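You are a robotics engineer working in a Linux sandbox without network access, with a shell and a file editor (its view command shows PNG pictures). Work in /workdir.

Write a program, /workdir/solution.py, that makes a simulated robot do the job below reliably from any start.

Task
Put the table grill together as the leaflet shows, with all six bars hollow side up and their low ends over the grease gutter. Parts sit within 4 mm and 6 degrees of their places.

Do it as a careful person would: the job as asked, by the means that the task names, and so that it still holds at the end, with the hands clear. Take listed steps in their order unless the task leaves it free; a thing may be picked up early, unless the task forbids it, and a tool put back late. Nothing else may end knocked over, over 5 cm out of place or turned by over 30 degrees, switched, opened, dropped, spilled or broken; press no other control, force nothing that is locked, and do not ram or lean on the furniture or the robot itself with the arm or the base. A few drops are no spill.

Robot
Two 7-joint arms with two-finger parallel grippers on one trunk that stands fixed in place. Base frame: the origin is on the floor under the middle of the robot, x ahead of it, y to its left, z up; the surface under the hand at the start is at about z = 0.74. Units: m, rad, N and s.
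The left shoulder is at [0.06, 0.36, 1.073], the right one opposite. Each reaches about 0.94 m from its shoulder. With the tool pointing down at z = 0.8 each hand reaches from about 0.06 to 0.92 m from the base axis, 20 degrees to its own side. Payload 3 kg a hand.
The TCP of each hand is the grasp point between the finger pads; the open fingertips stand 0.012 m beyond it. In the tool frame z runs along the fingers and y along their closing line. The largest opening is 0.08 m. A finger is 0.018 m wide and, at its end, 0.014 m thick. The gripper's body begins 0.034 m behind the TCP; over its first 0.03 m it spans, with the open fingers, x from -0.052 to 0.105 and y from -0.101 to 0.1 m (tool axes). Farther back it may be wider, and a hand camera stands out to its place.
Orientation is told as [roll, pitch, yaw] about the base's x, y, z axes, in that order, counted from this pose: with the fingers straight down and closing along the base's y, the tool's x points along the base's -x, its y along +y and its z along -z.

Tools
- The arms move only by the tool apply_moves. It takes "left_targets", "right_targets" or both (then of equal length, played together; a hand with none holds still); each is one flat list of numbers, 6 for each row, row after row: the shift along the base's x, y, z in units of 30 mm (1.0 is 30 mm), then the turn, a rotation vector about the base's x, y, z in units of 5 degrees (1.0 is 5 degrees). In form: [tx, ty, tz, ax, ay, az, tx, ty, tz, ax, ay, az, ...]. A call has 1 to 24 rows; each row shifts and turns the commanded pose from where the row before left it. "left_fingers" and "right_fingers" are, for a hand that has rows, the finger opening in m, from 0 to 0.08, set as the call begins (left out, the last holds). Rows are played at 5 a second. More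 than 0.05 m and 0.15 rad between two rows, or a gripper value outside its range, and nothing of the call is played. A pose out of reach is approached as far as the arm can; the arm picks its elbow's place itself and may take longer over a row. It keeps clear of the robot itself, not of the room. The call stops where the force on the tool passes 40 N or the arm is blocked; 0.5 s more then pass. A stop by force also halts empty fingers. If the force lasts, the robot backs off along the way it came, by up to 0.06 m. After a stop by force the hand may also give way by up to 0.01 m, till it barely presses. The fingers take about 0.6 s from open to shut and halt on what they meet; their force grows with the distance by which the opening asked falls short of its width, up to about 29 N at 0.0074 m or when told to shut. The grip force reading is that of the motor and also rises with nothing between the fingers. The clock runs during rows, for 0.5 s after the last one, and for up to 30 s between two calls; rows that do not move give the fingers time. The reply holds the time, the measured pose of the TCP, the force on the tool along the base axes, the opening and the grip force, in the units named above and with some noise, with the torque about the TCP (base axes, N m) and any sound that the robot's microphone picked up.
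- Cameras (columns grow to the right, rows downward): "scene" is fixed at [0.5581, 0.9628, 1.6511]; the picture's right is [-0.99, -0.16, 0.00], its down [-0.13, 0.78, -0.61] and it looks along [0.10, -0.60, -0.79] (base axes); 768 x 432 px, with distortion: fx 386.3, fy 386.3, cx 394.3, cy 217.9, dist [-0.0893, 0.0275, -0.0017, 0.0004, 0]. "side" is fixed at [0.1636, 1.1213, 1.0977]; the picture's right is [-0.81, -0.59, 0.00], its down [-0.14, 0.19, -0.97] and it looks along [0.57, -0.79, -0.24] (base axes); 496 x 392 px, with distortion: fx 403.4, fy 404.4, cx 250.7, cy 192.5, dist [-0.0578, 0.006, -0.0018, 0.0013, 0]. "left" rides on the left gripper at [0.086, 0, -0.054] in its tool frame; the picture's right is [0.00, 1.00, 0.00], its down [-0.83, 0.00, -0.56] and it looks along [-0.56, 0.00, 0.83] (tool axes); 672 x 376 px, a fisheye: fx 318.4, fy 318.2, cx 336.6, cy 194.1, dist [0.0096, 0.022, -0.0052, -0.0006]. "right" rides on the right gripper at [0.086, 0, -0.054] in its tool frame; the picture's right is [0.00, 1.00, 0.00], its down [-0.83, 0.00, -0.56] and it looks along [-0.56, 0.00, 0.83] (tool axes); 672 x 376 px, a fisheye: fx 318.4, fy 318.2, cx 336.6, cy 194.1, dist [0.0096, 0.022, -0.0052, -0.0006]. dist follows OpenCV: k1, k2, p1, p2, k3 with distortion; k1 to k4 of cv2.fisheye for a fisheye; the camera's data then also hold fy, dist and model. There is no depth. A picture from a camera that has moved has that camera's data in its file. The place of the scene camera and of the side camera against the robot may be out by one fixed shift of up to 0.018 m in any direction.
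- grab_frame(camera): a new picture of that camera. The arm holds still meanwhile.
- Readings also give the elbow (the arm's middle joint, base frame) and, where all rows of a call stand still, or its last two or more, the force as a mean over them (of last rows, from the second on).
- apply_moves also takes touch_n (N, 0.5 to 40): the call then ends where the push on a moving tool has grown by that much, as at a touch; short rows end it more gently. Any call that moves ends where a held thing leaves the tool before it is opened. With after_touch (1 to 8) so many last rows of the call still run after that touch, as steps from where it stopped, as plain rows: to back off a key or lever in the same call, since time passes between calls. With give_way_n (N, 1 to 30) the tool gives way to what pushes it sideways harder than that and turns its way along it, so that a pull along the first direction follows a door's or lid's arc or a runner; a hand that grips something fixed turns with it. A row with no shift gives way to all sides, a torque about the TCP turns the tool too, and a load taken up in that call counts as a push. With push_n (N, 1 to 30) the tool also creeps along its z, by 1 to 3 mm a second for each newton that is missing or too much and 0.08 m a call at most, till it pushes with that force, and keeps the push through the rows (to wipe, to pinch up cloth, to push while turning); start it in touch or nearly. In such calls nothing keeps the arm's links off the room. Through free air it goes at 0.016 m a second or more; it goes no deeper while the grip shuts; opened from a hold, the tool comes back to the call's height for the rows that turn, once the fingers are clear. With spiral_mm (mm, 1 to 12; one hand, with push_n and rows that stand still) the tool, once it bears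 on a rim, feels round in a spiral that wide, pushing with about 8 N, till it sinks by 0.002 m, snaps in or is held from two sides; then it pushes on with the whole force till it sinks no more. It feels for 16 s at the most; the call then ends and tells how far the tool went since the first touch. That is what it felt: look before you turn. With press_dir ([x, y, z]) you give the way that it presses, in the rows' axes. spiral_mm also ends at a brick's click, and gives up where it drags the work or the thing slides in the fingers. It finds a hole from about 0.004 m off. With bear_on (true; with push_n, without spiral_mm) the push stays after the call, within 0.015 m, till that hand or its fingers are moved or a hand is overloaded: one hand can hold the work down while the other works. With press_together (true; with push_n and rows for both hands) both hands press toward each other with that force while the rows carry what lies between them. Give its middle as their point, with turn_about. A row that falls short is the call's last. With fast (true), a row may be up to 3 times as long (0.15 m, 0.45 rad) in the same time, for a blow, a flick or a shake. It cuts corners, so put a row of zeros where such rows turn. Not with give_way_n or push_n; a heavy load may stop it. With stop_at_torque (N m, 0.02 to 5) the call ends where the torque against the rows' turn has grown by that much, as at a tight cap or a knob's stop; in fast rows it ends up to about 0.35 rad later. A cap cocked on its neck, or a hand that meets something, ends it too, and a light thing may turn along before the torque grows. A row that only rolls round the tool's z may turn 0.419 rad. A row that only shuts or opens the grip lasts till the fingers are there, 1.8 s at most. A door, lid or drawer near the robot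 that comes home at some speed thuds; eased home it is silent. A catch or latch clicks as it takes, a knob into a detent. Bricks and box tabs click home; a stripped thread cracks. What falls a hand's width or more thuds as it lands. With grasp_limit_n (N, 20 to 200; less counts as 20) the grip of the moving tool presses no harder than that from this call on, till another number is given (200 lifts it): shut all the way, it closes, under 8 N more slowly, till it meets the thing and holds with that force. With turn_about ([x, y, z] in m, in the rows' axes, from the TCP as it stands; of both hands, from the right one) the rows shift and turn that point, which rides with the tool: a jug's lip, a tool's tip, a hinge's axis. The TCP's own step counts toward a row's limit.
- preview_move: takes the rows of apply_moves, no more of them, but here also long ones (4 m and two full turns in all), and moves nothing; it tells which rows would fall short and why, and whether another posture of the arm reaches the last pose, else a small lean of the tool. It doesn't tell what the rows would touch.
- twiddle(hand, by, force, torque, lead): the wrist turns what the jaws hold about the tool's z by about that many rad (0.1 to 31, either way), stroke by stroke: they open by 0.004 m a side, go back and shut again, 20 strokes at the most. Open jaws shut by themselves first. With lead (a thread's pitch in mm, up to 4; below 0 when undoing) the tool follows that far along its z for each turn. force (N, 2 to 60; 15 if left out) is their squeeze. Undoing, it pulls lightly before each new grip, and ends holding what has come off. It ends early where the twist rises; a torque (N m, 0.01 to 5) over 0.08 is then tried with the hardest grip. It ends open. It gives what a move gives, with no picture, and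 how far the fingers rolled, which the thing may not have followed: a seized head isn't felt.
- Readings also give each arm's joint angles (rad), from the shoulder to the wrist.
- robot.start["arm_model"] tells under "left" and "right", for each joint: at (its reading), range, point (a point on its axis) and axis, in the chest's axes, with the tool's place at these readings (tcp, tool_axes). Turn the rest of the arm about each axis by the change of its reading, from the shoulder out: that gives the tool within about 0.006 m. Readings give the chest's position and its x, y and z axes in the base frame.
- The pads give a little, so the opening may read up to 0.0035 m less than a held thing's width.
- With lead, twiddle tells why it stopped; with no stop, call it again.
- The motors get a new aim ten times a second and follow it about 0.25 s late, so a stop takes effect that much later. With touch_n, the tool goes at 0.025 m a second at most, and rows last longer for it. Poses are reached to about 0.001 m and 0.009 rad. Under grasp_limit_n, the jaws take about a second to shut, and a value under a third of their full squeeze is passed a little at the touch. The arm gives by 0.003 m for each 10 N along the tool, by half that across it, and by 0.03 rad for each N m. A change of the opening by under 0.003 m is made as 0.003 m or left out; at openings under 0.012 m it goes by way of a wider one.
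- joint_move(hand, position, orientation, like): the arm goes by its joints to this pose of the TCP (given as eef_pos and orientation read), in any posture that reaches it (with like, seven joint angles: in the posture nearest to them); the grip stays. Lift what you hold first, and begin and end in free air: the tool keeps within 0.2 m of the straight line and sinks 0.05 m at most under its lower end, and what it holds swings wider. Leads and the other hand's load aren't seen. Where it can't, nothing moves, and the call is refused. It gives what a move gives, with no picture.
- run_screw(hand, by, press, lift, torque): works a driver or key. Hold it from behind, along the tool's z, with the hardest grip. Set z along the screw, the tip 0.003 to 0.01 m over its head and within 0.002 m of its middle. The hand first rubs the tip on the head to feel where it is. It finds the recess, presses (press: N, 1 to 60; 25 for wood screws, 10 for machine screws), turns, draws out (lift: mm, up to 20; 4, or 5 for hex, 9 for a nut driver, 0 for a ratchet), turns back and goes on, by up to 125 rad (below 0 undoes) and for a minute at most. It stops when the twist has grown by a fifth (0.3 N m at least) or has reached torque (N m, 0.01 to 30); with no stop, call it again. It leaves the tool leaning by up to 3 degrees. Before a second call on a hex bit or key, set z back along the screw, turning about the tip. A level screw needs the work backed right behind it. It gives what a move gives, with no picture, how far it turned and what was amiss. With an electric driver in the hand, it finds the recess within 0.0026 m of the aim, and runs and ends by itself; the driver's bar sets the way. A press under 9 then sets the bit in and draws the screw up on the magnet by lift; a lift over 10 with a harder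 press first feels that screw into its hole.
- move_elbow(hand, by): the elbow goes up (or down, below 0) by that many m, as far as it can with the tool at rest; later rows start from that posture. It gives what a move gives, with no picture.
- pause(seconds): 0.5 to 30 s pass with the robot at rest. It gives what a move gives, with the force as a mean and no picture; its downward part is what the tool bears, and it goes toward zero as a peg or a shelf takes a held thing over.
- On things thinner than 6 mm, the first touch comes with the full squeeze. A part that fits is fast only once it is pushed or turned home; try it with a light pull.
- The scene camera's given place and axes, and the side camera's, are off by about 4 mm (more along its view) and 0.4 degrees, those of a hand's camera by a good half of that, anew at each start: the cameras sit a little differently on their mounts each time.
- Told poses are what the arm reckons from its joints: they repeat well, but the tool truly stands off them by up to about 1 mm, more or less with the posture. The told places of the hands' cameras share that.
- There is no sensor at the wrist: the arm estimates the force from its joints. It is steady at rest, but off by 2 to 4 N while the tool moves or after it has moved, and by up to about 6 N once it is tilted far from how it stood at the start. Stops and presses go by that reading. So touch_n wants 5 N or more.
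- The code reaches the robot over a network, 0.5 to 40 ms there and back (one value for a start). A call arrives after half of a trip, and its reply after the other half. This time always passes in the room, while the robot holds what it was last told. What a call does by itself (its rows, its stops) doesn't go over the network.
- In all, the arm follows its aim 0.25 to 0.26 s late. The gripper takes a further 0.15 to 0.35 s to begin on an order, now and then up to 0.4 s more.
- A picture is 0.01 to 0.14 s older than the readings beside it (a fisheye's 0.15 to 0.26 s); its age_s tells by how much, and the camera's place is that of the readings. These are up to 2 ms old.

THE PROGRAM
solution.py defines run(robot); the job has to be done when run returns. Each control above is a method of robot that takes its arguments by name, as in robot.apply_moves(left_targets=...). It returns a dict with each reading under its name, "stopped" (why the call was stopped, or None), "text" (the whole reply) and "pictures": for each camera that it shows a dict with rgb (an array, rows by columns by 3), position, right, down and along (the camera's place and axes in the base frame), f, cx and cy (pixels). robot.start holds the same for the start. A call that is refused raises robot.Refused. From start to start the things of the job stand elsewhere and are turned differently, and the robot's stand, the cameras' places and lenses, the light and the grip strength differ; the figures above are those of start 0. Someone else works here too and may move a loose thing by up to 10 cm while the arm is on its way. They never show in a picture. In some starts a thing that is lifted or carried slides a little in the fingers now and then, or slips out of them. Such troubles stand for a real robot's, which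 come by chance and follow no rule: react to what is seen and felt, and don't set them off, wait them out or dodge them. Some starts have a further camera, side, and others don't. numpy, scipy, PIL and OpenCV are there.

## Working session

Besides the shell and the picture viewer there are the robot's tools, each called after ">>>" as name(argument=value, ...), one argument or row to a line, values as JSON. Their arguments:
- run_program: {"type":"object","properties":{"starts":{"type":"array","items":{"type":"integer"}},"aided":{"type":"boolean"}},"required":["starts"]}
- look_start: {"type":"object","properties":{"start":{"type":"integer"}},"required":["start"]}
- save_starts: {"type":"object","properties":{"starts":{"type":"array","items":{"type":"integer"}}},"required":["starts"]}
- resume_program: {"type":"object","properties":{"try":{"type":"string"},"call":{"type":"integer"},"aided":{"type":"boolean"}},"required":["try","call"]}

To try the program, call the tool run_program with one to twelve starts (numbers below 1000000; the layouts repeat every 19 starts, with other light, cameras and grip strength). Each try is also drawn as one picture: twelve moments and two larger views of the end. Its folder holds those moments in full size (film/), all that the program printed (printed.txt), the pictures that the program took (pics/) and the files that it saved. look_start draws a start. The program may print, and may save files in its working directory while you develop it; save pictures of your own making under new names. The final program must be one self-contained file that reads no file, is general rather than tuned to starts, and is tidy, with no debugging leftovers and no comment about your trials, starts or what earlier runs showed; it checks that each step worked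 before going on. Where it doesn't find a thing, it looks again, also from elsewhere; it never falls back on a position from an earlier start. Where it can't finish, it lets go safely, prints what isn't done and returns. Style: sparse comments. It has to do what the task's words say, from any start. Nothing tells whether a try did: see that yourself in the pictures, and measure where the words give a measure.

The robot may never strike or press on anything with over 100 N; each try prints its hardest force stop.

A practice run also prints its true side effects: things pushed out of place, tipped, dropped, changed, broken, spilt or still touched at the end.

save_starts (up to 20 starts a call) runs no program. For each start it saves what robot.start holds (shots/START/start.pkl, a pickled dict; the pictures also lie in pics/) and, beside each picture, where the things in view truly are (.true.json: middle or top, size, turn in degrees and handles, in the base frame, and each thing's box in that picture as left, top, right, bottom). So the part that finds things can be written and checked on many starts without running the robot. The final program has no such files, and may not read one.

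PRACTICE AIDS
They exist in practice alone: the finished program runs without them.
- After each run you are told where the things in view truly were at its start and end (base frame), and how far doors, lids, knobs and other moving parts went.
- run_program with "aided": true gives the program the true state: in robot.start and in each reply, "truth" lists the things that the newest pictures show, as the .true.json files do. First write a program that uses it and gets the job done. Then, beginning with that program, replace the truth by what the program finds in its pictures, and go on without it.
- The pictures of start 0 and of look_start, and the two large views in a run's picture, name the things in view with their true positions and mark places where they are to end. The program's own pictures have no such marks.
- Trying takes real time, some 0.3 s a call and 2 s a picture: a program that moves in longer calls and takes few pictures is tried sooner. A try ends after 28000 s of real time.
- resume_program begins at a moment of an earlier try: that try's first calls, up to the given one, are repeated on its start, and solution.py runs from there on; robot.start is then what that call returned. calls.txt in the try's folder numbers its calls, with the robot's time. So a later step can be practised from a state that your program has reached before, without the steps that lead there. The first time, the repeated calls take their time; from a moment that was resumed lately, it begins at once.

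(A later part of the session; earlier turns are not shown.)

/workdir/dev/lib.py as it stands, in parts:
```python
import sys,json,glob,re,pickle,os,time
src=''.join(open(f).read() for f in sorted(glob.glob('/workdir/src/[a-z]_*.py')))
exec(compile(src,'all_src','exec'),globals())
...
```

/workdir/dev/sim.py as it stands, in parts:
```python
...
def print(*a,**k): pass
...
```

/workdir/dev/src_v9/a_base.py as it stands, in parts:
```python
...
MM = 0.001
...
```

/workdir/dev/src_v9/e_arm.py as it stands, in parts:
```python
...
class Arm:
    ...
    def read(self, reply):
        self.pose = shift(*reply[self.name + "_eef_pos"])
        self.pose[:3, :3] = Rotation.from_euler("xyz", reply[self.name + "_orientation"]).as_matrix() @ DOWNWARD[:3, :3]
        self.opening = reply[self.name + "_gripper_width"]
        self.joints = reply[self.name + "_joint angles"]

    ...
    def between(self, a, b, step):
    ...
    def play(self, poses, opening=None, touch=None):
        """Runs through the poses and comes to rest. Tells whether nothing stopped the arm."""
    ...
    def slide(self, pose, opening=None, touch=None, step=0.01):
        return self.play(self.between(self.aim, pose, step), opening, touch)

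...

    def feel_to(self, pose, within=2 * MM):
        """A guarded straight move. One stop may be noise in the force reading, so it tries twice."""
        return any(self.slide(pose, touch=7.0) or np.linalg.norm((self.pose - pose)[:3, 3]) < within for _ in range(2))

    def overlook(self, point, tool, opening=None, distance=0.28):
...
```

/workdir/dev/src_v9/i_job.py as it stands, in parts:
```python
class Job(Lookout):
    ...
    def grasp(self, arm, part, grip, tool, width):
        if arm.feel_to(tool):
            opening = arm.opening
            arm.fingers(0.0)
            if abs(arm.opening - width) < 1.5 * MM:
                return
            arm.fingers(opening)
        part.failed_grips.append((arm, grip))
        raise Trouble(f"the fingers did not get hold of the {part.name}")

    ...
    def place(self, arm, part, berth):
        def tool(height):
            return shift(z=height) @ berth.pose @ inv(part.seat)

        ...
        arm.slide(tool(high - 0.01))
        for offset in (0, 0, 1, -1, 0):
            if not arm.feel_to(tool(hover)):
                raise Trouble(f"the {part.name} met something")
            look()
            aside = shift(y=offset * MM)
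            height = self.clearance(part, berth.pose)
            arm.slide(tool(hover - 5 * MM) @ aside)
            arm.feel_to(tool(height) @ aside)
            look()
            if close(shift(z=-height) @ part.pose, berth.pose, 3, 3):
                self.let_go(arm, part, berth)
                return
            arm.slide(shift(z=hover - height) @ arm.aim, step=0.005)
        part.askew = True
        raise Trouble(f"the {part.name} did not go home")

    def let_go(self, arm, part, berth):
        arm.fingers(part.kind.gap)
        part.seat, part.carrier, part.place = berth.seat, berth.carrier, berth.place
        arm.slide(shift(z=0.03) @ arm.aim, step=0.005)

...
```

```bash
cd /workdir && cp dev/final_v9.py solution.py && python3 - <<'E'
def load(p):
    L=[l.split() for l in open(p)]
    L=[(int(a[0]),float(a[1]),a[3][0]) for a in L if a and a[0].isdigit()]
    return [(n,round(t-(L[i-1][1] if i else 0),1),k) for i,(n,t,k) in enumerate(L)]
for p in ('runs/095_start435/calls.txt','runs/096_start435/calls.txt'):
    print(p)
    print(' '.join(f"{n}:{d}" if k=='a' else '|' if k=='g' else f'{n}{k}' for n,d,k in load(p)))
E
grep -n -E "^(pick|place|drag|let_go|inspect|nudge|adjust)|STOP|stopped" runs/096_start435/trace.txt | cut -c1-170
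```

```text
runs/095_start435/calls.txt
| | 3:2.8 4:3.1 | 6:2.7 | 8:2.0 | 10:3.6 11:3.3 | 13:2.8 | 15:2.0 | 17:10.3 18:5.1 | 20:8.3 21:4.1 | 23:8.7 24:3.5 | 26:5.7 | 28:6.3 | 30:11.1 | 32:1.8 33:6.4 | 35:1.6 36:1.8 37:1.9 38:3.0 39:3.5 | 41:4.3 42:6.8 | 44:1.2 45:1.6 | 47:1.9 48:2.3 49:8.8 50:5.4 | 52:2.2 53:4.4 | 55:2.4 56:1.5 57:3.9 58:2.2 59:2.3 60:2.6 | 62:7.7 63:3.6 | 65:1.6 66:6.1 | 68:1.2 69:1.8 70:1.8 71:2.9 72:4.6 | 74:1.4 75:4.5 | 77:1.2 78:2.6 | 80:1.8 81:2.4 82:2.3 | 84:4.5 | 86:1.5 87:5.0 | 89:1.4 90:2.2 91:1.8 92:2.9 93:4.8 | 95:1.4 96:3.2 | 98:1.4 99:2.4 | 101:1.9 102:2.3 103:2.2 | 105:4.2 | 107:1.7 108:5.0 | 110:1.4 111:2.2 112:1.6 113:2.9 114:4.8 | 116:1.4 117:2.8 | 119:1.4 120:2.4 | 122:1.9 123:2.3 124:2.1 | 126:3.5 | 128:1.8 129:6.4 | 131:1.6 132:1.8 133:1.8 134:2.9 135:3.9 | 137:1.6 138:4.5 | 140:1.5 141:1.7 | 143:1.9 144:2.3 145:2.4 | 147:4.3 148:3.3 | 150:1.9 151:5.7 | 153:1.4 154:1.6 155:1.7 156:3.0 157:4.1 | 159:1.4 160:3.0 | 162:1.4 163:1.8 | 165:1.7 166:2.3 167:2.2 | 169:3.4 | 171:1.9 172:5.8 | 174:1.4 175:1.6 176:1.7 177:3.0 178:3.7 | 180:1.4 181:2.9 | 183:1.5 184:1.3 | 186:1.7 187:2.4 188:2.1 | 190:3.1 | 192:1.8 193:5.8 | 195:1.4 196:1.6 197:1.7 198:3.0 199:3.9 | 201:1.5 202:2.9 | 204:1.4 205:1.4 | 207:1.7 208:2.3 209:2.2 | 211:3.4 | 213:1.9 214:5.7 | 216:1.3 217:1.6 218:1.7 219:3.0 220:3.9 | 222:1.4 223:3.0 | 225:1.5 226:1.7 | 228:1.6 229:2.4 230:2.1 | 232:3.1 | 234:1.9 235:5.7 | 237:1.3 238:1.6 239:1.7 240:3.0 241:4.0 | 243:1.6 244:3.0 | 246:1.4 247:1.4 | 249:1.7 250:2.3 251:2.1 | 253:5.9 254:1.5 | 256:1.8 257:5.7 | 259:1.3 260:1.6 261:1.7 262:3.0 263:5.3 264:2.6 | 266:1.5 267:3.0 | 269:1.5 270:1.3 | 272:1.7 273:2.3 274:2.0 | 276:2.2 | 278:5.3
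runs/096_start435/calls.txt
| | 3:2.8 4:3.1 | 6:2.7 | 8:2.1 | 10:3.5 11:3.4 | 13:2.8 | 15:2.1 | 17:9.0 18:5.2 | 20:7.9 21:4.3 | 23:8.0 24:3.5 | 26:5.3 | 28:5.8 | 30:9.4 | 32:1.8 33:6.4 | 35:1.6 36:1.8 37:1.9 38:3.0 39:3.6 | 41:3.9 42:6.8 | 44:1.2 45:1.8 | 47:1.8 48:2.4 49:8.9 50:5.2 | 52:2.2 53:4.6 | 55:2.4 56:1.7 57:4.0 58:2.1 59:2.4 60:2.6 | 62:7.3 63:3.6 | 65:2.6 66:6.0 | 68:1.3 69:1.8 70:1.8 71:2.9 72:4.6 | 74:1.5 75:4.6 | 77:1.3 78:2.6 | 80:1.9 81:2.3 82:2.4 | 84:4.5 | 86:1.5 87:5.0 | 89:1.3 90:2.3 91:1.9 92:3.0 93:4.7 | 95:1.3 96:3.2 | 98:1.4 99:2.4 | 101:1.9 102:2.4 103:2.1 | 105:4.2 | 107:3.4 108:5.0 | 110:1.3 111:2.2 112:1.8 113:2.9 114:4.8 | 116:1.4 117:2.9 | 119:1.4 120:2.4 | 122:1.9 123:2.4 124:2.1 | 126:3.5 | 128:1.9 129:6.3 | 131:1.7 132:1.8 133:1.7 134:3.0 135:4.0 | 137:1.4 138:4.6 | 140:1.4 141:1.7 | 143:1.7 144:2.3 145:2.4 | 147:2.7 | 149:4.5 150:3.3 | 152:1.9 153:5.8 | 155:1.4 156:1.6 157:1.8 158:2.9 159:3.8 | 161:1.4 162:3.0 | 164:1.4 165:1.7 | 167:1.6 168:2.4 169:2.1 | 171:3.1 | 173:1.9 174:5.7 | 176:1.4 177:1.6 178:1.8 179:2.9 180:4.0 | 182:1.5 183:3.0 | 185:1.5 186:1.3 | 188:1.8 189:2.3 190:2.2 | 192:3.2 | 194:1.9 195:5.7 | 197:1.3 198:1.7 199:1.7 200:3.0 201:3.7 | 203:1.4 204:3.0 | 206:1.5 207:1.4 | 209:1.8 210:2.3 211:2.2 | 213:3.3 | 215:1.9 216:5.7 | 218:1.3 219:1.6 220:1.7 221:3.0 222:3.7 | 224:1.5 225:3.0 | 227:1.5 228:1.3 | 230:1.6 231:2.3 232:2.2 | 234:3.0 | 236:1.8 237:5.8 | 239:1.3 240:1.6 241:1.7 242:3.0 243:4.1 | 245:1.5 246:3.0 | 248:1.5 249:1.7 | 251:1.6 252:2.3 253:2.2 | 255:6.1 256:1.5 | 258:1.8 259:5.6 | 261:1.2 262:1.6 263:1.8 264:2.9 265:5.6 266:2.4 | 268:1.6 269:3.0 | 271:1.5 272:1.4 | 274:1.7 275:2.3 276:2.2 | 278:2.2 | 280:5.3
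133:pick left gutter [ 36.  -12.5  19. ] [180.  -0.   0.] berth(None None [614.  337.1 740. ] [ 0.  0. 90.]) call 29 t 76 cpu 24 q [0.3 0.4 0.1 1.9 0.1 1.2 0.4] [-0.1 -0.
154:place left gutter berth(None None [614.  337.1 740. ] [ 0.  0. 90.]) call 38 t 97 cpu 24 q [ 0.2  0.5  0.2  2.1 -0.2  0.5 -1. ] [-0.1 -0.4 -0.4  2.5 -0.2  1.  -0.3]
181:let_go left gutter berth(None None [614.  337.1 740. ] [ 0.  0. 90.]) call 46 t 126 cpu 27 q [-0.1  0.6  0.1  2.1 -0.1  0.4 -1.5] [-0.1 -0.4 -0.4  2.5 -0.2  1.  -0.3]
184:drag right [  0. -81.  57.] [180.   0.   0.] False [687.3  51.  739.4] [  0.    0.  -92.3] call 48 t 133 cpu 31 q [-0.1  0.5  0.1  2.1 -0.1  0.4 -1.5] [-0.1 -0.4 -0.4
197:pick left coal pan [21.9 53.5 25.8] [179.3  -0.   15.7] berth(brazier 0 [ 0.  0. 24.] [  0.   0. 180.]) call 61 t 165 cpu 34 q [-0.4 -0.4 -0.1  2.5 -0.   1.  -0.5] [ 
218:place left coal pan berth(brazier 0 [ 0.  0. 24.] [  0.   0. 180.]) call 71 t 187 cpu 35 q [-0.3  0.7  0.   1.7 -0.3  0.7 -1.4] [ 0.1 -0.5 -0.5  2.5 -0.3  1.1 -0.3]
233:let_go left coal pan berth(brazier 0 [ 0.  0. 24.] [  0.   0. 180.]) call 79 t 208 cpu 36 q [ 0.3  0.7  0.2  1.7 -0.5  0.8 -0.8] [ 0.1 -0.5 -0.5  2.5 -0.3  1.1 -0.3]
235:inspect left ['coal pan'] call 81 t 211 cpu 36 q [ 0.3  0.7  0.3  1.8 -0.4  0.8 -0.8] [ 0.1 -0.5 -0.5  2.5 -0.3  1.1 -0.3]
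239:pick left rail [ 0. -0. 30.] [180.  -0.   0.] berth(brazier 1 [  0. -60.  62.] [  0.   0. 180.]) call 83 t 213 cpu 36 q [ 0.3  0.7  0.3  1.3 -0.4  1.3 -0.9] [ 0.1 -0.
247:place left rail berth(brazier 1 [  0. -60.  62.] [  0.   0. 180.]) call 92 t 229 cpu 37 q [ 0.1  0.9  0.   1.3 -0.   0.9  0.1] [ 0.1 -0.5 -0.5  2.5 -0.3  1.1 -0.3]
262:let_go left rail berth(brazier 1 [  0. -60.  62.] [  0.   0. 180.]) call 100 t 248 cpu 37 q [ 0.2  0.7  0.3  1.8 -0.3  0.7 -0.9] [ 0.1 -0.5 -0.5  2.5 -0.3  1.1 -0.3]
264:inspect left ['rail'] call 102 t 251 cpu 37 q [ 0.2  0.6  0.3  1.8 -0.3  0.8 -1. ] [ 0.1 -0.5 -0.5  2.5 -0.3  1.1 -0.3]
268:pick left rail [-12.   0.  30.] [180.  -0.   0.] berth(brazier 0 [ 0. 60. 70.] [  0.   0. 180.]) call 104 t 254 cpu 38 q [ 0.3  0.5  0.3  1.6 -0.4  1.3 -0.9] [ 0.1 -0
290:place left rail berth(brazier 0 [ 0. 60. 70.] [  0.   0. 180.]) call 113 t 273 cpu 40 q [ 0.1  1.   0.   1.2 -0.   1.   0.2] [ 0.1 -0.5 -0.5  2.5 -0.3  1.1 -0.3]
300:       stopped 120 stopped in row 6 (left hand): the force on the tool changed by as much as was asked; the commanded pose now lies on the row's line, as far along as
301:       play 120 left STOP 7.0 miss [-0.3 -0.4  0.1] [0.1 0.  0.2] F [ 1.7 -1.1 -1.9] w 5.9
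306:let_go left rail berth(brazier 0 [ 0. 60. 70.] [  0.   0. 180.]) call 121 t 294 cpu 40 q [ 0.2  1.   0.3  1.2 -0.3  1.  -1. ] [ 0.1 -0.5 -0.5  2.5 -0.3  1.1 -0.3]
308:inspect left ['rail', 'rail'] call 123 t 298 cpu 40 q [ 0.2  0.9  0.3  1.2 -0.3  1.1 -1. ] [ 0.1 -0.5 -0.5  2.5 -0.3  1.1 -0.3]
314:pick left gutter [36.  12.5 19. ] [180.  -0.   0.] berth(brazier 0 [  0.  -99.5  58. ] [  0.   0. 180.]) call 125 t 300 cpu 41 q [ 0.3  0.7  0.3  1.3 -0.4  1.4 -0.9] 
335:place left gutter berth(brazier 0 [  0.  -99.5  58. ] [  0.   0. 180.]) call 134 t 316 cpu 42 q [-0.2  0.5  0.1  2.2 -0.1  0.5 -1.5] [ 0.1 -0.5 -0.5  2.5 -0.3  1.1 -0
350:let_go left gutter berth(brazier 0 [  0.  -99.5  58. ] [  0.   0. 180.]) call 142 t 332 cpu 42 q [ 0.2  0.5  0.3  2.1 -0.3  0.6 -1. ] [ 0.1 -0.5 -0.5  2.5 -0.3  1.1 -
352:inspect left ['gutter'] call 144 t 334 cpu 42 q [ 0.2  0.5  0.3  2.1 -0.2  0.6 -1. ] [ 0.1 -0.5 -0.5  2.5 -0.3  1.1 -0.3]
358:pick right bar [24.  -0.  19.5] [180.  -0.   0.] berth(brazier 5 [ 90.  -12.   98.4] [  3.   3. -90.]) call 148 t 339 cpu 43 q [ 0.3  0.5  0.3  1.6 -0.2  1.4 -0.3] [ 
367:place right bar berth(brazier 5 [ 90.  -12.   98.4] [  3.   3. -90.]) call 158 t 358 cpu 44 q [-0.2 -0.4 -0.3  2.5 -0.1  1.  -0.4] [ 0.2  0.7 -0.3  1.8  0.3  0.7 -0.1
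382:let_go right bar berth(brazier 5 [ 90.  -12.   98.4] [  3.   3. -90.]) call 166 t 371 cpu 44 q [-0.2 -0.4 -0.3  2.5 -0.1  1.  -0.4] [ 0.7  0.6 -0.2  1.8  0.1  0.7  0.
384:inspect right ['bar'] call 168 t 374 cpu 44 q [-0.2 -0.4 -0.3  2.5 -0.1  1.  -0.4] [ 0.7  0.6 -0.2  1.8  0.1  0.7  0.5]
388:pick right bar [24.  -0.  19.5] [180.  -0.   0.] berth(brazier 4 [ 54.  -12.   98.4] [  3.   3. -90.]) call 170 t 377 cpu 45 q [-0.2 -0.4 -0.3  2.5 -0.1  1.  -0.4] [ 
396:place right bar berth(brazier 4 [ 54.  -12.   98.4] [  3.   3. -90.]) call 179 t 392 cpu 45 q [-0.2 -0.4 -0.3  2.5 -0.1  1.  -0.4] [ 0.3  0.7 -0.3  1.8  0.3  0.7 -0. 
411:let_go right bar berth(brazier 4 [ 54.  -12.   98.4] [  3.   3. -90.]) call 187 t 408 cpu 47 q [-0.2 -0.4 -0.3  2.5 -0.1  1.  -0.4] [ 0.7  0.7 -0.2  1.7  0.1  0.8  0.
413:inspect right ['bar', 'bar'] call 189 t 411 cpu 47 q [-0.2 -0.4 -0.3  2.5 -0.1  1.  -0.4] [ 0.7  0.6 -0.2  1.7  0.1  0.8  0.5]
419:pick right bar [24.  -0.  19.5] [180.  -0.   0.] berth(brazier 3 [ 18.  -12.   98.4] [  3.   3. -90.]) call 191 t 414 cpu 47 q [-0.2 -0.4 -0.3  2.5 -0.1  1.  -0.4] [ 
427:place right bar berth(brazier 3 [ 18.  -12.   98.4] [  3.   3. -90.]) call 200 t 430 cpu 47 q [-0.2 -0.4 -0.3  2.5 -0.1  1.  -0.4] [ 0.3  0.7 -0.3  1.8  0.3  0.7  0.1
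442:let_go right bar berth(brazier 3 [ 18.  -12.   98.4] [  3.   3. -90.]) call 208 t 446 cpu 49 q [-0.2 -0.4 -0.3  2.5 -0.1  1.  -0.4] [ 0.7  0.7 -0.2  1.6  0.1  0.8  0.
444:inspect right ['bar', 'bar', 'bar'] call 210 t 449 cpu 49 q [-0.2 -0.4 -0.3  2.5 -0.1  1.  -0.4] [ 0.7  0.7 -0.2  1.6  0.1  0.9  0.6]
452:pick right bar [24.  -0.  19.5] [180.  -0.   0.] berth(brazier 2 [-18.  -12.   98.4] [  3.   3. -90.]) call 212 t 451 cpu 49 q [-0.2 -0.4 -0.3  2.5 -0.1  1.  -0.4] [ 
460:place right bar berth(brazier 2 [-18.  -12.   98.4] [  3.   3. -90.]) call 221 t 466 cpu 50 q [-0.2 -0.4 -0.3  2.5 -0.1  1.  -0.4] [ 0.4  0.7 -0.2  1.7  0.2  0.7  0.1
475:let_go right bar berth(brazier 2 [-18.  -12.   98.4] [  3.   3. -90.]) call 229 t 481 cpu 51 q [-0.2 -0.4 -0.3  2.5 -0.1  1.  -0.4] [ 0.8  0.8 -0.2  1.5  0.1  0.9  0.
477:inspect right ['bar', 'bar', 'bar', 'bar'] call 231 t 484 cpu 51 q [-0.2 -0.4 -0.3  2.5 -0.1  1.  -0.4] [ 0.8  0.7 -0.2  1.5  0.1  0.9  0.6]
487:pick right bar [24.  -0.  19.5] [180.  -0.   0.] berth(brazier 0 [-90.  -12.   98.4] [  3.   3. -90.]) call 233 t 486 cpu 51 q [-0.2 -0.4 -0.3  2.5 -0.1  1.  -0.4] [ 
495:place right bar berth(brazier 0 [-90.  -12.   98.4] [  3.   3. -90.]) call 242 t 499 cpu 51 q [-0.2 -0.4 -0.3  2.5 -0.1  1.  -0.4] [ 0.4  0.8 -0.2  1.6  0.2  0.8  0.2
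510:let_go right bar berth(brazier 0 [-90.  -12.   98.4] [  3.   3. -90.]) call 250 t 515 cpu 53 q [-0.2 -0.4 -0.3  2.5 -0.1  1.  -0.4] [ 0.8  1.  -0.1  1.1  0.1  1.   0.
512:inspect right ['bar', 'bar', 'bar', 'bar', 'bar'] call 252 t 518 cpu 53 q [-0.2 -0.4 -0.3  2.5 -0.1  1.  -0.4] [ 0.8  0.9 -0.1  1.1  0.1  1.   0.7]
524:pick right bar [-24.    0.   19.5] [  0. 180.   0.] berth(brazier 1 [-54.  -12.   98.4] [ 3. -3. 90.]) call 254 t 520 cpu 53 q [-0.2 -0.4 -0.3  2.5 -0.1  1.  -0.4] [ 
532:place right bar berth(brazier 1 [-54.  -12.   98.4] [ 3. -3. 90.]) call 264 t 535 cpu 53 q [-0.2 -0.4 -0.3  2.5 -0.1  1.  -0.4] [ 0.1  0.9  0.2  1.3 -0.2  0.9 -2.7]
547:let_go right bar berth(brazier 1 [-54.  -12.   98.4] [ 3. -3. 90.]) call 273 t 552 cpu 55 q [-0.2 -0.4 -0.3  2.5 -0.1  1.  -0.4] [ 0.8  0.9 -0.2  1.3  0.2  0.9  0.6]
549:inspect right ['bar', 'bar', 'bar', 'bar', 'bar', 'bar'] call 275 t 554 cpu 55 q [-0.2 -0.4 -0.3  2.5 -0.1  1.  -0.4] [ 0.8  0.8 -0.2  1.3  0.1  1.   0.6]
563:inspect right ['gutter', 'bar', 'bar', 'bar', 'bar', 'bar', 'bar'] call 277 t 557 cpu 55 q [-0.2 -0.4 -0.3  2.5 -0.1  1.  -0.4] [ 0.7  0.7 -0.2  1.2  0.2  1.4  0.6]
```

```bash
cd /workdir && cat > solution.py <<'E'
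def run(robot):
    s = robot.start
    print("stopped:", s.get("stopped"))
    for k in ("left_eef_pos", "left_contact_force", "left_gripper_width", "right_eef_pos", "right_contact_force", "right_gripper_width"):
        print(k, s.get(k))
E
sed -n 268,290p runs/096_start435/trace.txt | cut -c1-170; sed -n 184,197p runs/096_start435/trace.txt | cut -c1-170
```

```text
pick left rail [-12.   0.  30.] [180.  -0.   0.] berth(brazier 0 [ 0. 60. 70.] [  0.   0. 180.]) call 104 t 254 cpu 38 q [ 0.3  0.5  0.3  1.6 -0.4  1.3 -0.9] [ 0.1 -0.5 -
       play 105 left ok None miss [-0.  -0.2 -0.3] [ 0.4 -0.   0.2] F [ 0.5 -1.3 -1.1] w 17.8
     fit rail stand+ v [33] d [ 0.5  0.  -0.4] [-0.  -0.  -0.1] sup 0.79 n 299 m 1.52
     fit rail stand+ v [33] d [13.9 -0.  -0.3] [-0.  0. -0.] sup 0.79 n 299 m 1.54
     fit rail stand+ v [33] d [10.2  0.  -0.1] [-0.  0.  0.] sup 0.60 n 283 m 0.86
     fit rail stand+ v [33] d [-7.   0.1  0.5] [-0.  -0.  -0.1] sup 0.49 n 307 m 0.68
     fit rail stand+ v [33] d [-3.5  0.   0.1] [-0. -0.  0.] sup 0.59 n 283 m 0.86
     fit rail stand+ v [33] d [6.6 0.1 0.3] [-0.  -0.  -0.1] sup 0.49 n 307 m 0.67
     fit rail stand+ v [33] d [-9.1 -0.   0.2] [-0.  0. -0.] sup 0.59 n 256 m 0.93
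     fit rail stand+ v [33] d [2.1 0.1 0.3] [-0.   0.  -0.1] sup 0.47 n 288 m 0.59
     fit rail stand+ v [33] d [-1.6  0.   0.1] [-0.  0. -0.] sup 0.53 n 233 m 0.63
     fit rail stand+ v [33] d [-1.5  0.4  0.3] [-0.  -0.  -0.3] sup 0.43 n 279 m 0.53
     fit rail stand+ v [33] d [ 2.1 -0.  -0. ] [-0.  0. -0.] sup 0.56 n 202 m 0.71
     fit rail stand+ v [33] d [1.4 0.6 0.1] [-0.  -0.  -0.4] sup 0.40 n 271 m 0.46
     fit rail stand+ v [33] d [ 5.6 -0.  -0.2] [-0.   0.  -0.1] sup 0.58 n 192 m 0.70
     fit rail stand+ v [33] d [7.1 0.6 0. ] [-0.   0.  -0.3] sup 0.40 n 271 m 0.50
     fit rail stand+ v [33] d [ 2.3 -0.1 -0.1] [-0.   0.  -0.1] sup 0.56 n 181 m 0.61
       play 108 left ok 7.0 miss [-0.2  0.2 -0. ] [ 0.   0.1 -0. ] F [ 2.  -2.1 -0.4] w 17.8
     fit rail stand+ v [34] d [ 0.3 -0.2 -0.1] [-0.  0.  0.] sup 0.91 n 171 m 1.79
     fit rail v [33, 34] d [-0.5  0.2  0.3] [ 0.1 -0.   0. ] sup 0.96 n 286 m 1.77
       play 111 left ok 7.0 miss [-0.  -0.5  0.2] [-0.1  0.1  0. ] F [ 2.3  0.8 -0.3] w 17.8
       play 112 left ok None miss [ 0.1 -0.3  0.2] [-0.1  0.1  0. ] F [2.  1.1 0.7] w 5.9
place left rail berth(brazier 0 [ 0. 60. 70.] [  0.   0. 180.]) call 113 t 273 cpu 40 q [ 0.1  1.   0.   1.2 -0.   1.   0.2] [ 0.1 -0.5 -0.5  2.5 -0.3  1.1 -0.3]
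drag right [  0. -81.  57.] [180.   0.   0.] False [687.3  51.  739.4] [  0.    0.  -92.3] call 48 t 133 cpu 31 q [-0.1  0.5  0.1  2.1 -0.1  0.4 -1.5] [-0.1 -0.4 -0.4  2.
       play 50 right ok None miss [ 0.8 -0.2  1. ] [-0.1  0.1 -0.2] F [ 1.4 -1.5 -0.9] w 15.7
     fit brazier+ v [18] d [ 1.1  0.4 -0.7] [ 0.  -0.  -0.3] sup 0.84 n 368 m 1.62
     fit gutter+ v [18] d [-6.7 -5.3 -0.8] [0. 0. 0.] sup 0.98 n 176 m 1.86
       play 53 right ok 7.0 miss [0.1 0.  1.1] [-0.  -0.1 -0.2] F [-1.1 -0.4  1.2] w 15.7
     fit brazier+ v [19] d [-0.9 -0.4  0.1] [ 0.  -0.   0.2] sup 0.96 n 114 m 1.93
       play 55 right ok 7.0 miss [-0.3  0.1  0.9] [-0.  -0.1 -0. ] F [-0.2  0.   0.1] w 15.7
       play 56 right ok None miss [-0.1  0.1  0.5] [ 0.  -0.1  0. ] F [-0.1 -0.2  0. ] w 3.8
       play 57 right ok None miss [ 1.8 -2.5  0.1] [ 0.  -0.1  0.1] F [ 7.4 -2.  -0.5] w 3.8
       play 58 right ok None miss [ 1.3 -1.8 -0.1] [ 0.  -0.   0.2] F [ 0.4 -0.9 -0.3] w 16.1
       play 59 right ok None miss [-0.9  1.2  0.3] [ 0.  -0.   0.1] F [ 1.1 -0.7 -1.3] w 16.1
     fit brazier+ v [20] d [ 1.1  0.9 -0.2] [ 0.  -0.  -0.2] sup 0.93 n 281 m 1.82
arrange  call 61 t 162 cpu 31 q [-0.4 -0.4 -0.1  2.5 -0.   1.  -0.5] [ 0.7  0.9 -0.   0.8 -0.2  1.6 -0.9]
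pick left coal pan [21.9 53.5 25.8] [179.3  -0.   15.7] berth(brazier 0 [ 0.  0. 24.] [  0.   0. 180.]) call 61 t 165 cpu 34 q [-0.4 -0.4 -0.1  2.5 -0.   1.  -0.5] [ 0.7 
```

>>> resume_program(
  try="095_start435",
  call=112,
)

```text
start 435: the program ran to its end; ended at 263 s after 0 calls; force stops 1, the hardest at 40 N; side effects: grill rail is still touched; picture: runs/097_start435/film.png
truly, at the start (base frame, m): table brazier middle [0.769, 0.052, 0.789], turned -92.0 degrees; coal pan middle [0.765, 0.523, 0.754], turned 100.0 degrees; grease gutter middle [0.581, 0.12, 0.75], turned 95.0 degrees; notched rail middle [0.803, 0.313, 0.771], turned 3.0 degrees; notched rail middle [0.805, 0.263, 0.771], turned 3.0 degrees; grill bar middle [0.758, -0.184, 0.769], turned -98.0 degrees; grill bar middle [0.753, -0.224, 0.769], turned -98.0 degrees; grill bar middle [0.747, -0.263, 0.769], turned -98.0 degrees; grill bar middle [0.742, -0.303, 0.769], turned -98.0 degrees; grill bar middle [0.737, -0.343, 0.769], turned -98.0 degrees; grill bar middle [0.731, -0.382, 0.769], turned -98.0 degrees; notched block middle [0.745, -0.283, 0.754], turned -98.0 degrees; slotted block middle [0.804, 0.288, 0.752], turned -87.0 degrees
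truly, at the end (base frame, m): table brazier middle [0.671, 0.05, 0.789], turned -93.0 degrees; coal pan middle [0.689, 0.05, 0.778], turned 88.0 degrees; grease gutter middle [0.616, 0.336, 0.75], turned 90.0 degrees; notched rail middle [0.629, 0.052, 0.823], turned -93.0 degrees; notched rail middle [0.805, 0.264, 0.771], turned 3.0 degrees; grill bar middle [0.758, -0.184, 0.769], turned -98.0 degrees; grill bar middle [0.753, -0.224, 0.769], turned -98.0 degrees; grill bar middle [0.747, -0.263, 0.769], turned -98.0 degrees; grill bar middle [0.742, -0.303, 0.769], turned -98.0 degrees; grill bar middle [0.737, -0.343, 0.769], turned -98.0 degrees; grill bar middle [0.731, -0.382, 0.769], turned -98.0 degrees; slotted block middle [0.804, 0.288, 0.752], turned -87.0 degrees; leaflet middle [1.066, 0.063, 0.873], turned -89.0 degrees
stopped: None
left_eef_pos [0.8168, 0.2645, 0.7813]
left_contact_force [-0.1, 1.3, 0.5]
left_gripper_width 0.0059
right_eef_pos [0.4206, -0.5599, 1.0608]
right_contact_force [-0.6, 0.7, 0.1]
right_gripper_width 0.0161
```

>>> resume_program(
  try="095_start435",
  call=56,
)

```text
start 435: the program ran to its end; ended at 149 s after 0 calls; force stops 1, the hardest at 40 N; side effects: grill box is still touched; picture: runs/098_start435/film.png
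truly, at the start (base frame, m): table brazier middle [0.769, 0.052, 0.789], turned -92.0 degrees; coal pan middle [0.765, 0.523, 0.754], turned 100.0 degrees; grease gutter middle [0.581, 0.12, 0.75], turned 95.0 degrees; notched rail middle [0.803, 0.313, 0.771], turned 3.0 degrees; notched rail middle [0.805, 0.263, 0.771], turned 3.0 degrees; grill bar middle [0.758, -0.184, 0.769], turned -98.0 degrees; grill bar middle [0.753, -0.224, 0.769], turned -98.0 degrees; grill bar middle [0.747, -0.263, 0.769], turned -98.0 degrees; grill bar middle [0.742, -0.303, 0.769], turned -98.0 degrees; grill bar middle [0.737, -0.343, 0.769], turned -98.0 degrees; grill bar middle [0.731, -0.382, 0.769], turned -98.0 degrees; notched block middle [0.745, -0.283, 0.754], turned -98.0 degrees; slotted block middle [0.804, 0.288, 0.752], turned -87.0 degrees
truly, at the end (base frame, m): table brazier middle [0.769, 0.052, 0.789], turned -92.0 degrees; coal pan middle [0.765, 0.523, 0.754], turned 100.0 degrees; grease gutter middle [0.616, 0.336, 0.75], turned 90.0 degrees; notched rail middle [0.803, 0.313, 0.771], turned 3.0 degrees; notched rail middle [0.805, 0.263, 0.771], turned 3.0 degrees; grill bar middle [0.758, -0.184, 0.769], turned -98.0 degrees; grill bar middle [0.753, -0.224, 0.769], turned -98.0 degrees; grill bar middle [0.747, -0.263, 0.769], turned -98.0 degrees; grill bar middle [0.742, -0.303, 0.769], turned -98.0 degrees; grill bar middle [0.737, -0.343, 0.769], turned -98.0 degrees; grill bar middle [0.731, -0.382, 0.769], turned -98.0 degrees; slotted block middle [0.804, 0.288, 0.752], turned -87.0 degrees; notched block middle [0.745, -0.283, 0.754], turned -98.0 degrees; leaflet middle [1.066, 0.063, 0.873], turned -89.0 degrees
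stopped: None
left_eef_pos [0.4199, 0.5601, 1.0603]
left_contact_force [2.0, 0.8, 0.5]
left_gripper_width 0.0109
right_eef_pos [0.7063, 0.0536, 0.7966]
right_contact_force [-0.8, -1.0, 0.4]
right_gripper_width 0.0038
```

>>> resume_program(
  try="095_start435",
  call=45,
)

```text
start 435: the program ran to its end; ended at 120 s after 0 calls; force stops 1, the hardest at 40 N; side effects: grill gutter is still touched; picture: runs/099_start435/film.png
truly, at the start (base frame, m): table brazier middle [0.769, 0.052, 0.789], turned -92.0 degrees; coal pan middle [0.765, 0.523, 0.754], turned 100.0 degrees; grease gutter middle [0.581, 0.12, 0.75], turned 95.0 degrees; notched rail middle [0.803, 0.313, 0.771], turned 3.0 degrees; notched rail middle [0.805, 0.263, 0.771], turned 3.0 degrees; grill bar middle [0.758, -0.184, 0.769], turned -98.0 degrees; grill bar middle [0.753, -0.224, 0.769], turned -98.0 degrees; grill bar middle [0.747, -0.263, 0.769], turned -98.0 degrees; grill bar middle [0.742, -0.303, 0.769], turned -98.0 degrees; grill bar middle [0.737, -0.343, 0.769], turned -98.0 degrees; grill bar middle [0.731, -0.382, 0.769], turned -98.0 degrees; notched block middle [0.745, -0.283, 0.754], turned -98.0 degrees; slotted block middle [0.804, 0.288, 0.752], turned -87.0 degrees
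truly, at the end (base frame, m): table brazier middle [0.769, 0.052, 0.789], turned -92.0 degrees; coal pan middle [0.765, 0.523, 0.754], turned 100.0 degrees; grease gutter middle [0.616, 0.336, 0.75], turned 90.0 degrees; notched rail middle [0.803, 0.313, 0.771], turned 3.0 degrees; notched rail middle [0.805, 0.263, 0.771], turned 3.0 degrees; grill bar middle [0.758, -0.184, 0.769], turned -98.0 degrees; grill bar middle [0.753, -0.224, 0.769], turned -98.0 degrees; grill bar middle [0.747, -0.263, 0.769], turned -98.0 degrees; grill bar middle [0.742, -0.303, 0.769], turned -98.0 degrees; grill bar middle [0.737, -0.343, 0.769], turned -98.0 degrees; grill bar middle [0.731, -0.382, 0.769], turned -98.0 degrees; slotted block middle [0.804, 0.288, 0.752], turned -87.0 degrees
stopped: stopped in row 4 (left hand): the force on the tool passed its limit at 40 N (the readings are from after the stop); the commanded pose is now the measured one
left_eef_pos [0.6286, 0.3726, 0.76]
left_contact_force [1.5, 1.3, -1.2]
left_gripper_width 0.0028
right_eef_pos [0.421, -0.5604, 1.0593]
right_contact_force [0.3, -1.6, -0.8]
right_gripper_width 0.0798
```

```bash
cd /workdir && python3 - <<'E'
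import glob
def sub(old,new):
    hits=[f for f in glob.glob('src/[a-z]_*.py') if old in open(f).read()]
    assert len(hits)==1,(old,hits)
    s=open(hits[0]).read();assert s.count(old)==1
    open(hits[0],'w').write(s.replace(old,new))
sub('''    def feel_to(self, pose, within=2 * MM):
        """A guarded straight move. One stop may be noise in the force reading, so it tries twice."""
        return any(self.slide(pose, touch=7.0) or np.linalg.norm((self.pose - pose)[:3, 3]) < within for _ in range(2))
''','''    def feel_to(self, pose, within=2 * MM, last_step=0.01):
        """A guarded straight move. One stop may be noise in the force reading, so it tries twice."""
        for _ in range(2):
            corners = [self.aim] + self.between(self.aim, pose, 0.01)
            path = corners[1:-1] + self.between(corners[-2], pose, last_step)
            if self.play(path, touch=7.0) or np.linalg.norm((self.pose - pose)[:3, 3]) < within:
                return True
        return False

    def set_down(self, pose):
        self.feel_to(pose, last_step=1.5 * MM)
''')
sub('''            arm.feel_to(tool(height) @ aside)
''','''            arm.set_down(tool(height) @ aside)
''')
sub('''        arm.feel_to(tool)
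        self.let_go(arm, part, self.origin)
''','''        arm.set_down(tool)
        self.let_go(arm, part, self.origin)
''')
E
grep -n "touch" src/*.py | cut -c1-170
```

```text
src/e_arm.py:74:    def play(self, poses, opening=None, touch=None):
src/e_arm.py:83:        options = {} if touch is None else {"touch_n": touch}
src/e_arm.py:96:    def slide(self, pose, opening=None, touch=None, step=0.01):
src/e_arm.py:97:        return self.play(self.between(self.aim, pose, step), opening, touch)
src/e_arm.py:127:            if self.play(path, touch=7.0) or np.linalg.norm((self.pose - pose)[:3, 3]) < within:
src/g_plan.py:240:    def touch(self, bar):
src/g_plan.py:244:            touch = half @ shift(x, 0, BAR_KIND.top) @ turn(y=tilt * DEG) @ TIPS @ shift(np.sign(tilt) * 0.009)
src/g_plan.py:246:            options += [(strain(arm, bar.pose @ touch) + awkward, arm, touch) for arm in self.arms]
src/i_job.py:164:        arm, touch = Planner(self.scene, self.arms).touch(part)
src/i_job.py:166:        arm.travel(shift(z=0.02) @ part.pose @ touch, 0.012)
src/i_job.py:168:        arm.slide(shift(z=0.008) @ part.pose @ touch)
src/i_job.py:169:        arm.slide(shift(z=TABLE_Z - brazier.pose[2, 3] - 3 * MM) @ part.pose @ touch, step=0.002)
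```

```bash
cd /workdir && grep -n "\.slide(" src/*.py | cut -c1-170 && python3 - <<'E'
f='src/e_arm.py';s=open(f).read()
old='''    def slide(self, pose, opening=None, touch=None, step=0.01):
        return self.play(self.between(self.aim, pose, step), opening, touch)
'''
new='''    def slide(self, pose, step=0.01):
        return self.play(self.between(self.aim, pose, step))
'''
assert old in s
open(f,'w').write(s.replace(old,new))
E
dev/build.sh && diff dev/final_v9.py solution.py; awk 'length>120' solution.py | wc -l
python3 - <<'E'
import ast
t=ast.parse(open('/workdir/solution.py').read())
print({(len(n.args),tuple(k.arg for k in n.keywords)) for n in ast.walk(t) if isinstance(n,ast.Call) and getattr(n.func,'attr','')=='slide'})
E
cp solution.py dev/final_v10.py; rm -rf dev/src_v10; cp -r src dev/src_v10
```

```text
src/i_job.py:34:        arm.slide(part.pose @ shift(z=-5 * MM) @ hover @ grip)
src/i_job.py:67:        arm.slide(tool(high - 0.01))
src/i_job.py:74:            arm.slide(tool(hover - 5 * MM) @ aside)
src/i_job.py:80:            arm.slide(shift(z=hover - height) @ arm.aim, step=0.005)
src/i_job.py:87:        arm.slide(shift(z=0.03) @ arm.aim, step=0.005)
src/i_job.py:109:            leaver.slide(leaver.aim @ shift(z=-0.08))
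src/i_job.py:154:        arm.slide(shift(z=0.02) @ brazier.pose @ start)
src/i_job.py:168:        arm.slide(shift(z=0.008) @ part.pose @ touch)
src/i_job.py:169:        arm.slide(shift(z=TABLE_Z - brazier.pose[2, 3] - 3 * MM) @ part.pose @ touch, step=0.002)
src/i_job.py:171:        arm.slide(shift(*part.pose[:3, 0] * (way + np.sign(way) * 1.5 * MM)) @ arm.aim, step=0.002)
src/i_job.py:172:        arm.slide(shift(z=0.02) @ arm.aim, step=0.005)
src/i_job.py:195:        arm.slide(shift(z=0.03) @ arm.aim, step=0.005)
src/i_job.py:212:            arm.slide(shift(z=-4 * MM) @ arm.aim)
src/i_job.py:214:            arm.slide(way @ arm.aim, step=0.004)
src/i_job.py:216:        arm.slide(shift(z=0.03) @ arm.aim, step=0.005)
1786 solution.py
645,646c645,646
<     def slide(self, pose, opening=None, touch=None, step=0.01):
<         return self.play(self.between(self.aim, pose, step), opening, touch)
---
>     def slide(self, pose, step=0.01):
>         return self.play(self.between(self.aim, pose, step))
671c671
<     def feel_to(self, pose, within=2 * MM):
---
>     def feel_to(self, pose, within=2 * MM, last_step=0.01):
673c673,681
<         return any(self.slide(pose, touch=7.0) or np.linalg.norm((self.pose - pose)[:3, 3]) < within for _ in range(2))
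---
>         for _ in range(2):
>             corners = [self.aim] + self.between(self.aim, pose, 0.01)
>             path = corners[1:-1] + self.between(corners[-2], pose, last_step)
>             if self.play(path, touch=7.0) or np.linalg.norm((self.pose - pose)[:3, 3]) < within:
>                 return True
>         return False
> 
>     def set_down(self, pose):
>         self.feel_to(pose, last_step=1.5 * MM)
1545c1553
<             arm.feel_to(tool(height) @ aside)
---
>             arm.set_down(tool(height) @ aside)
1564c1572
<         arm.feel_to(tool)
---
>         arm.set_down(tool)
0
{(1, ('step',)), (1, ())}
```

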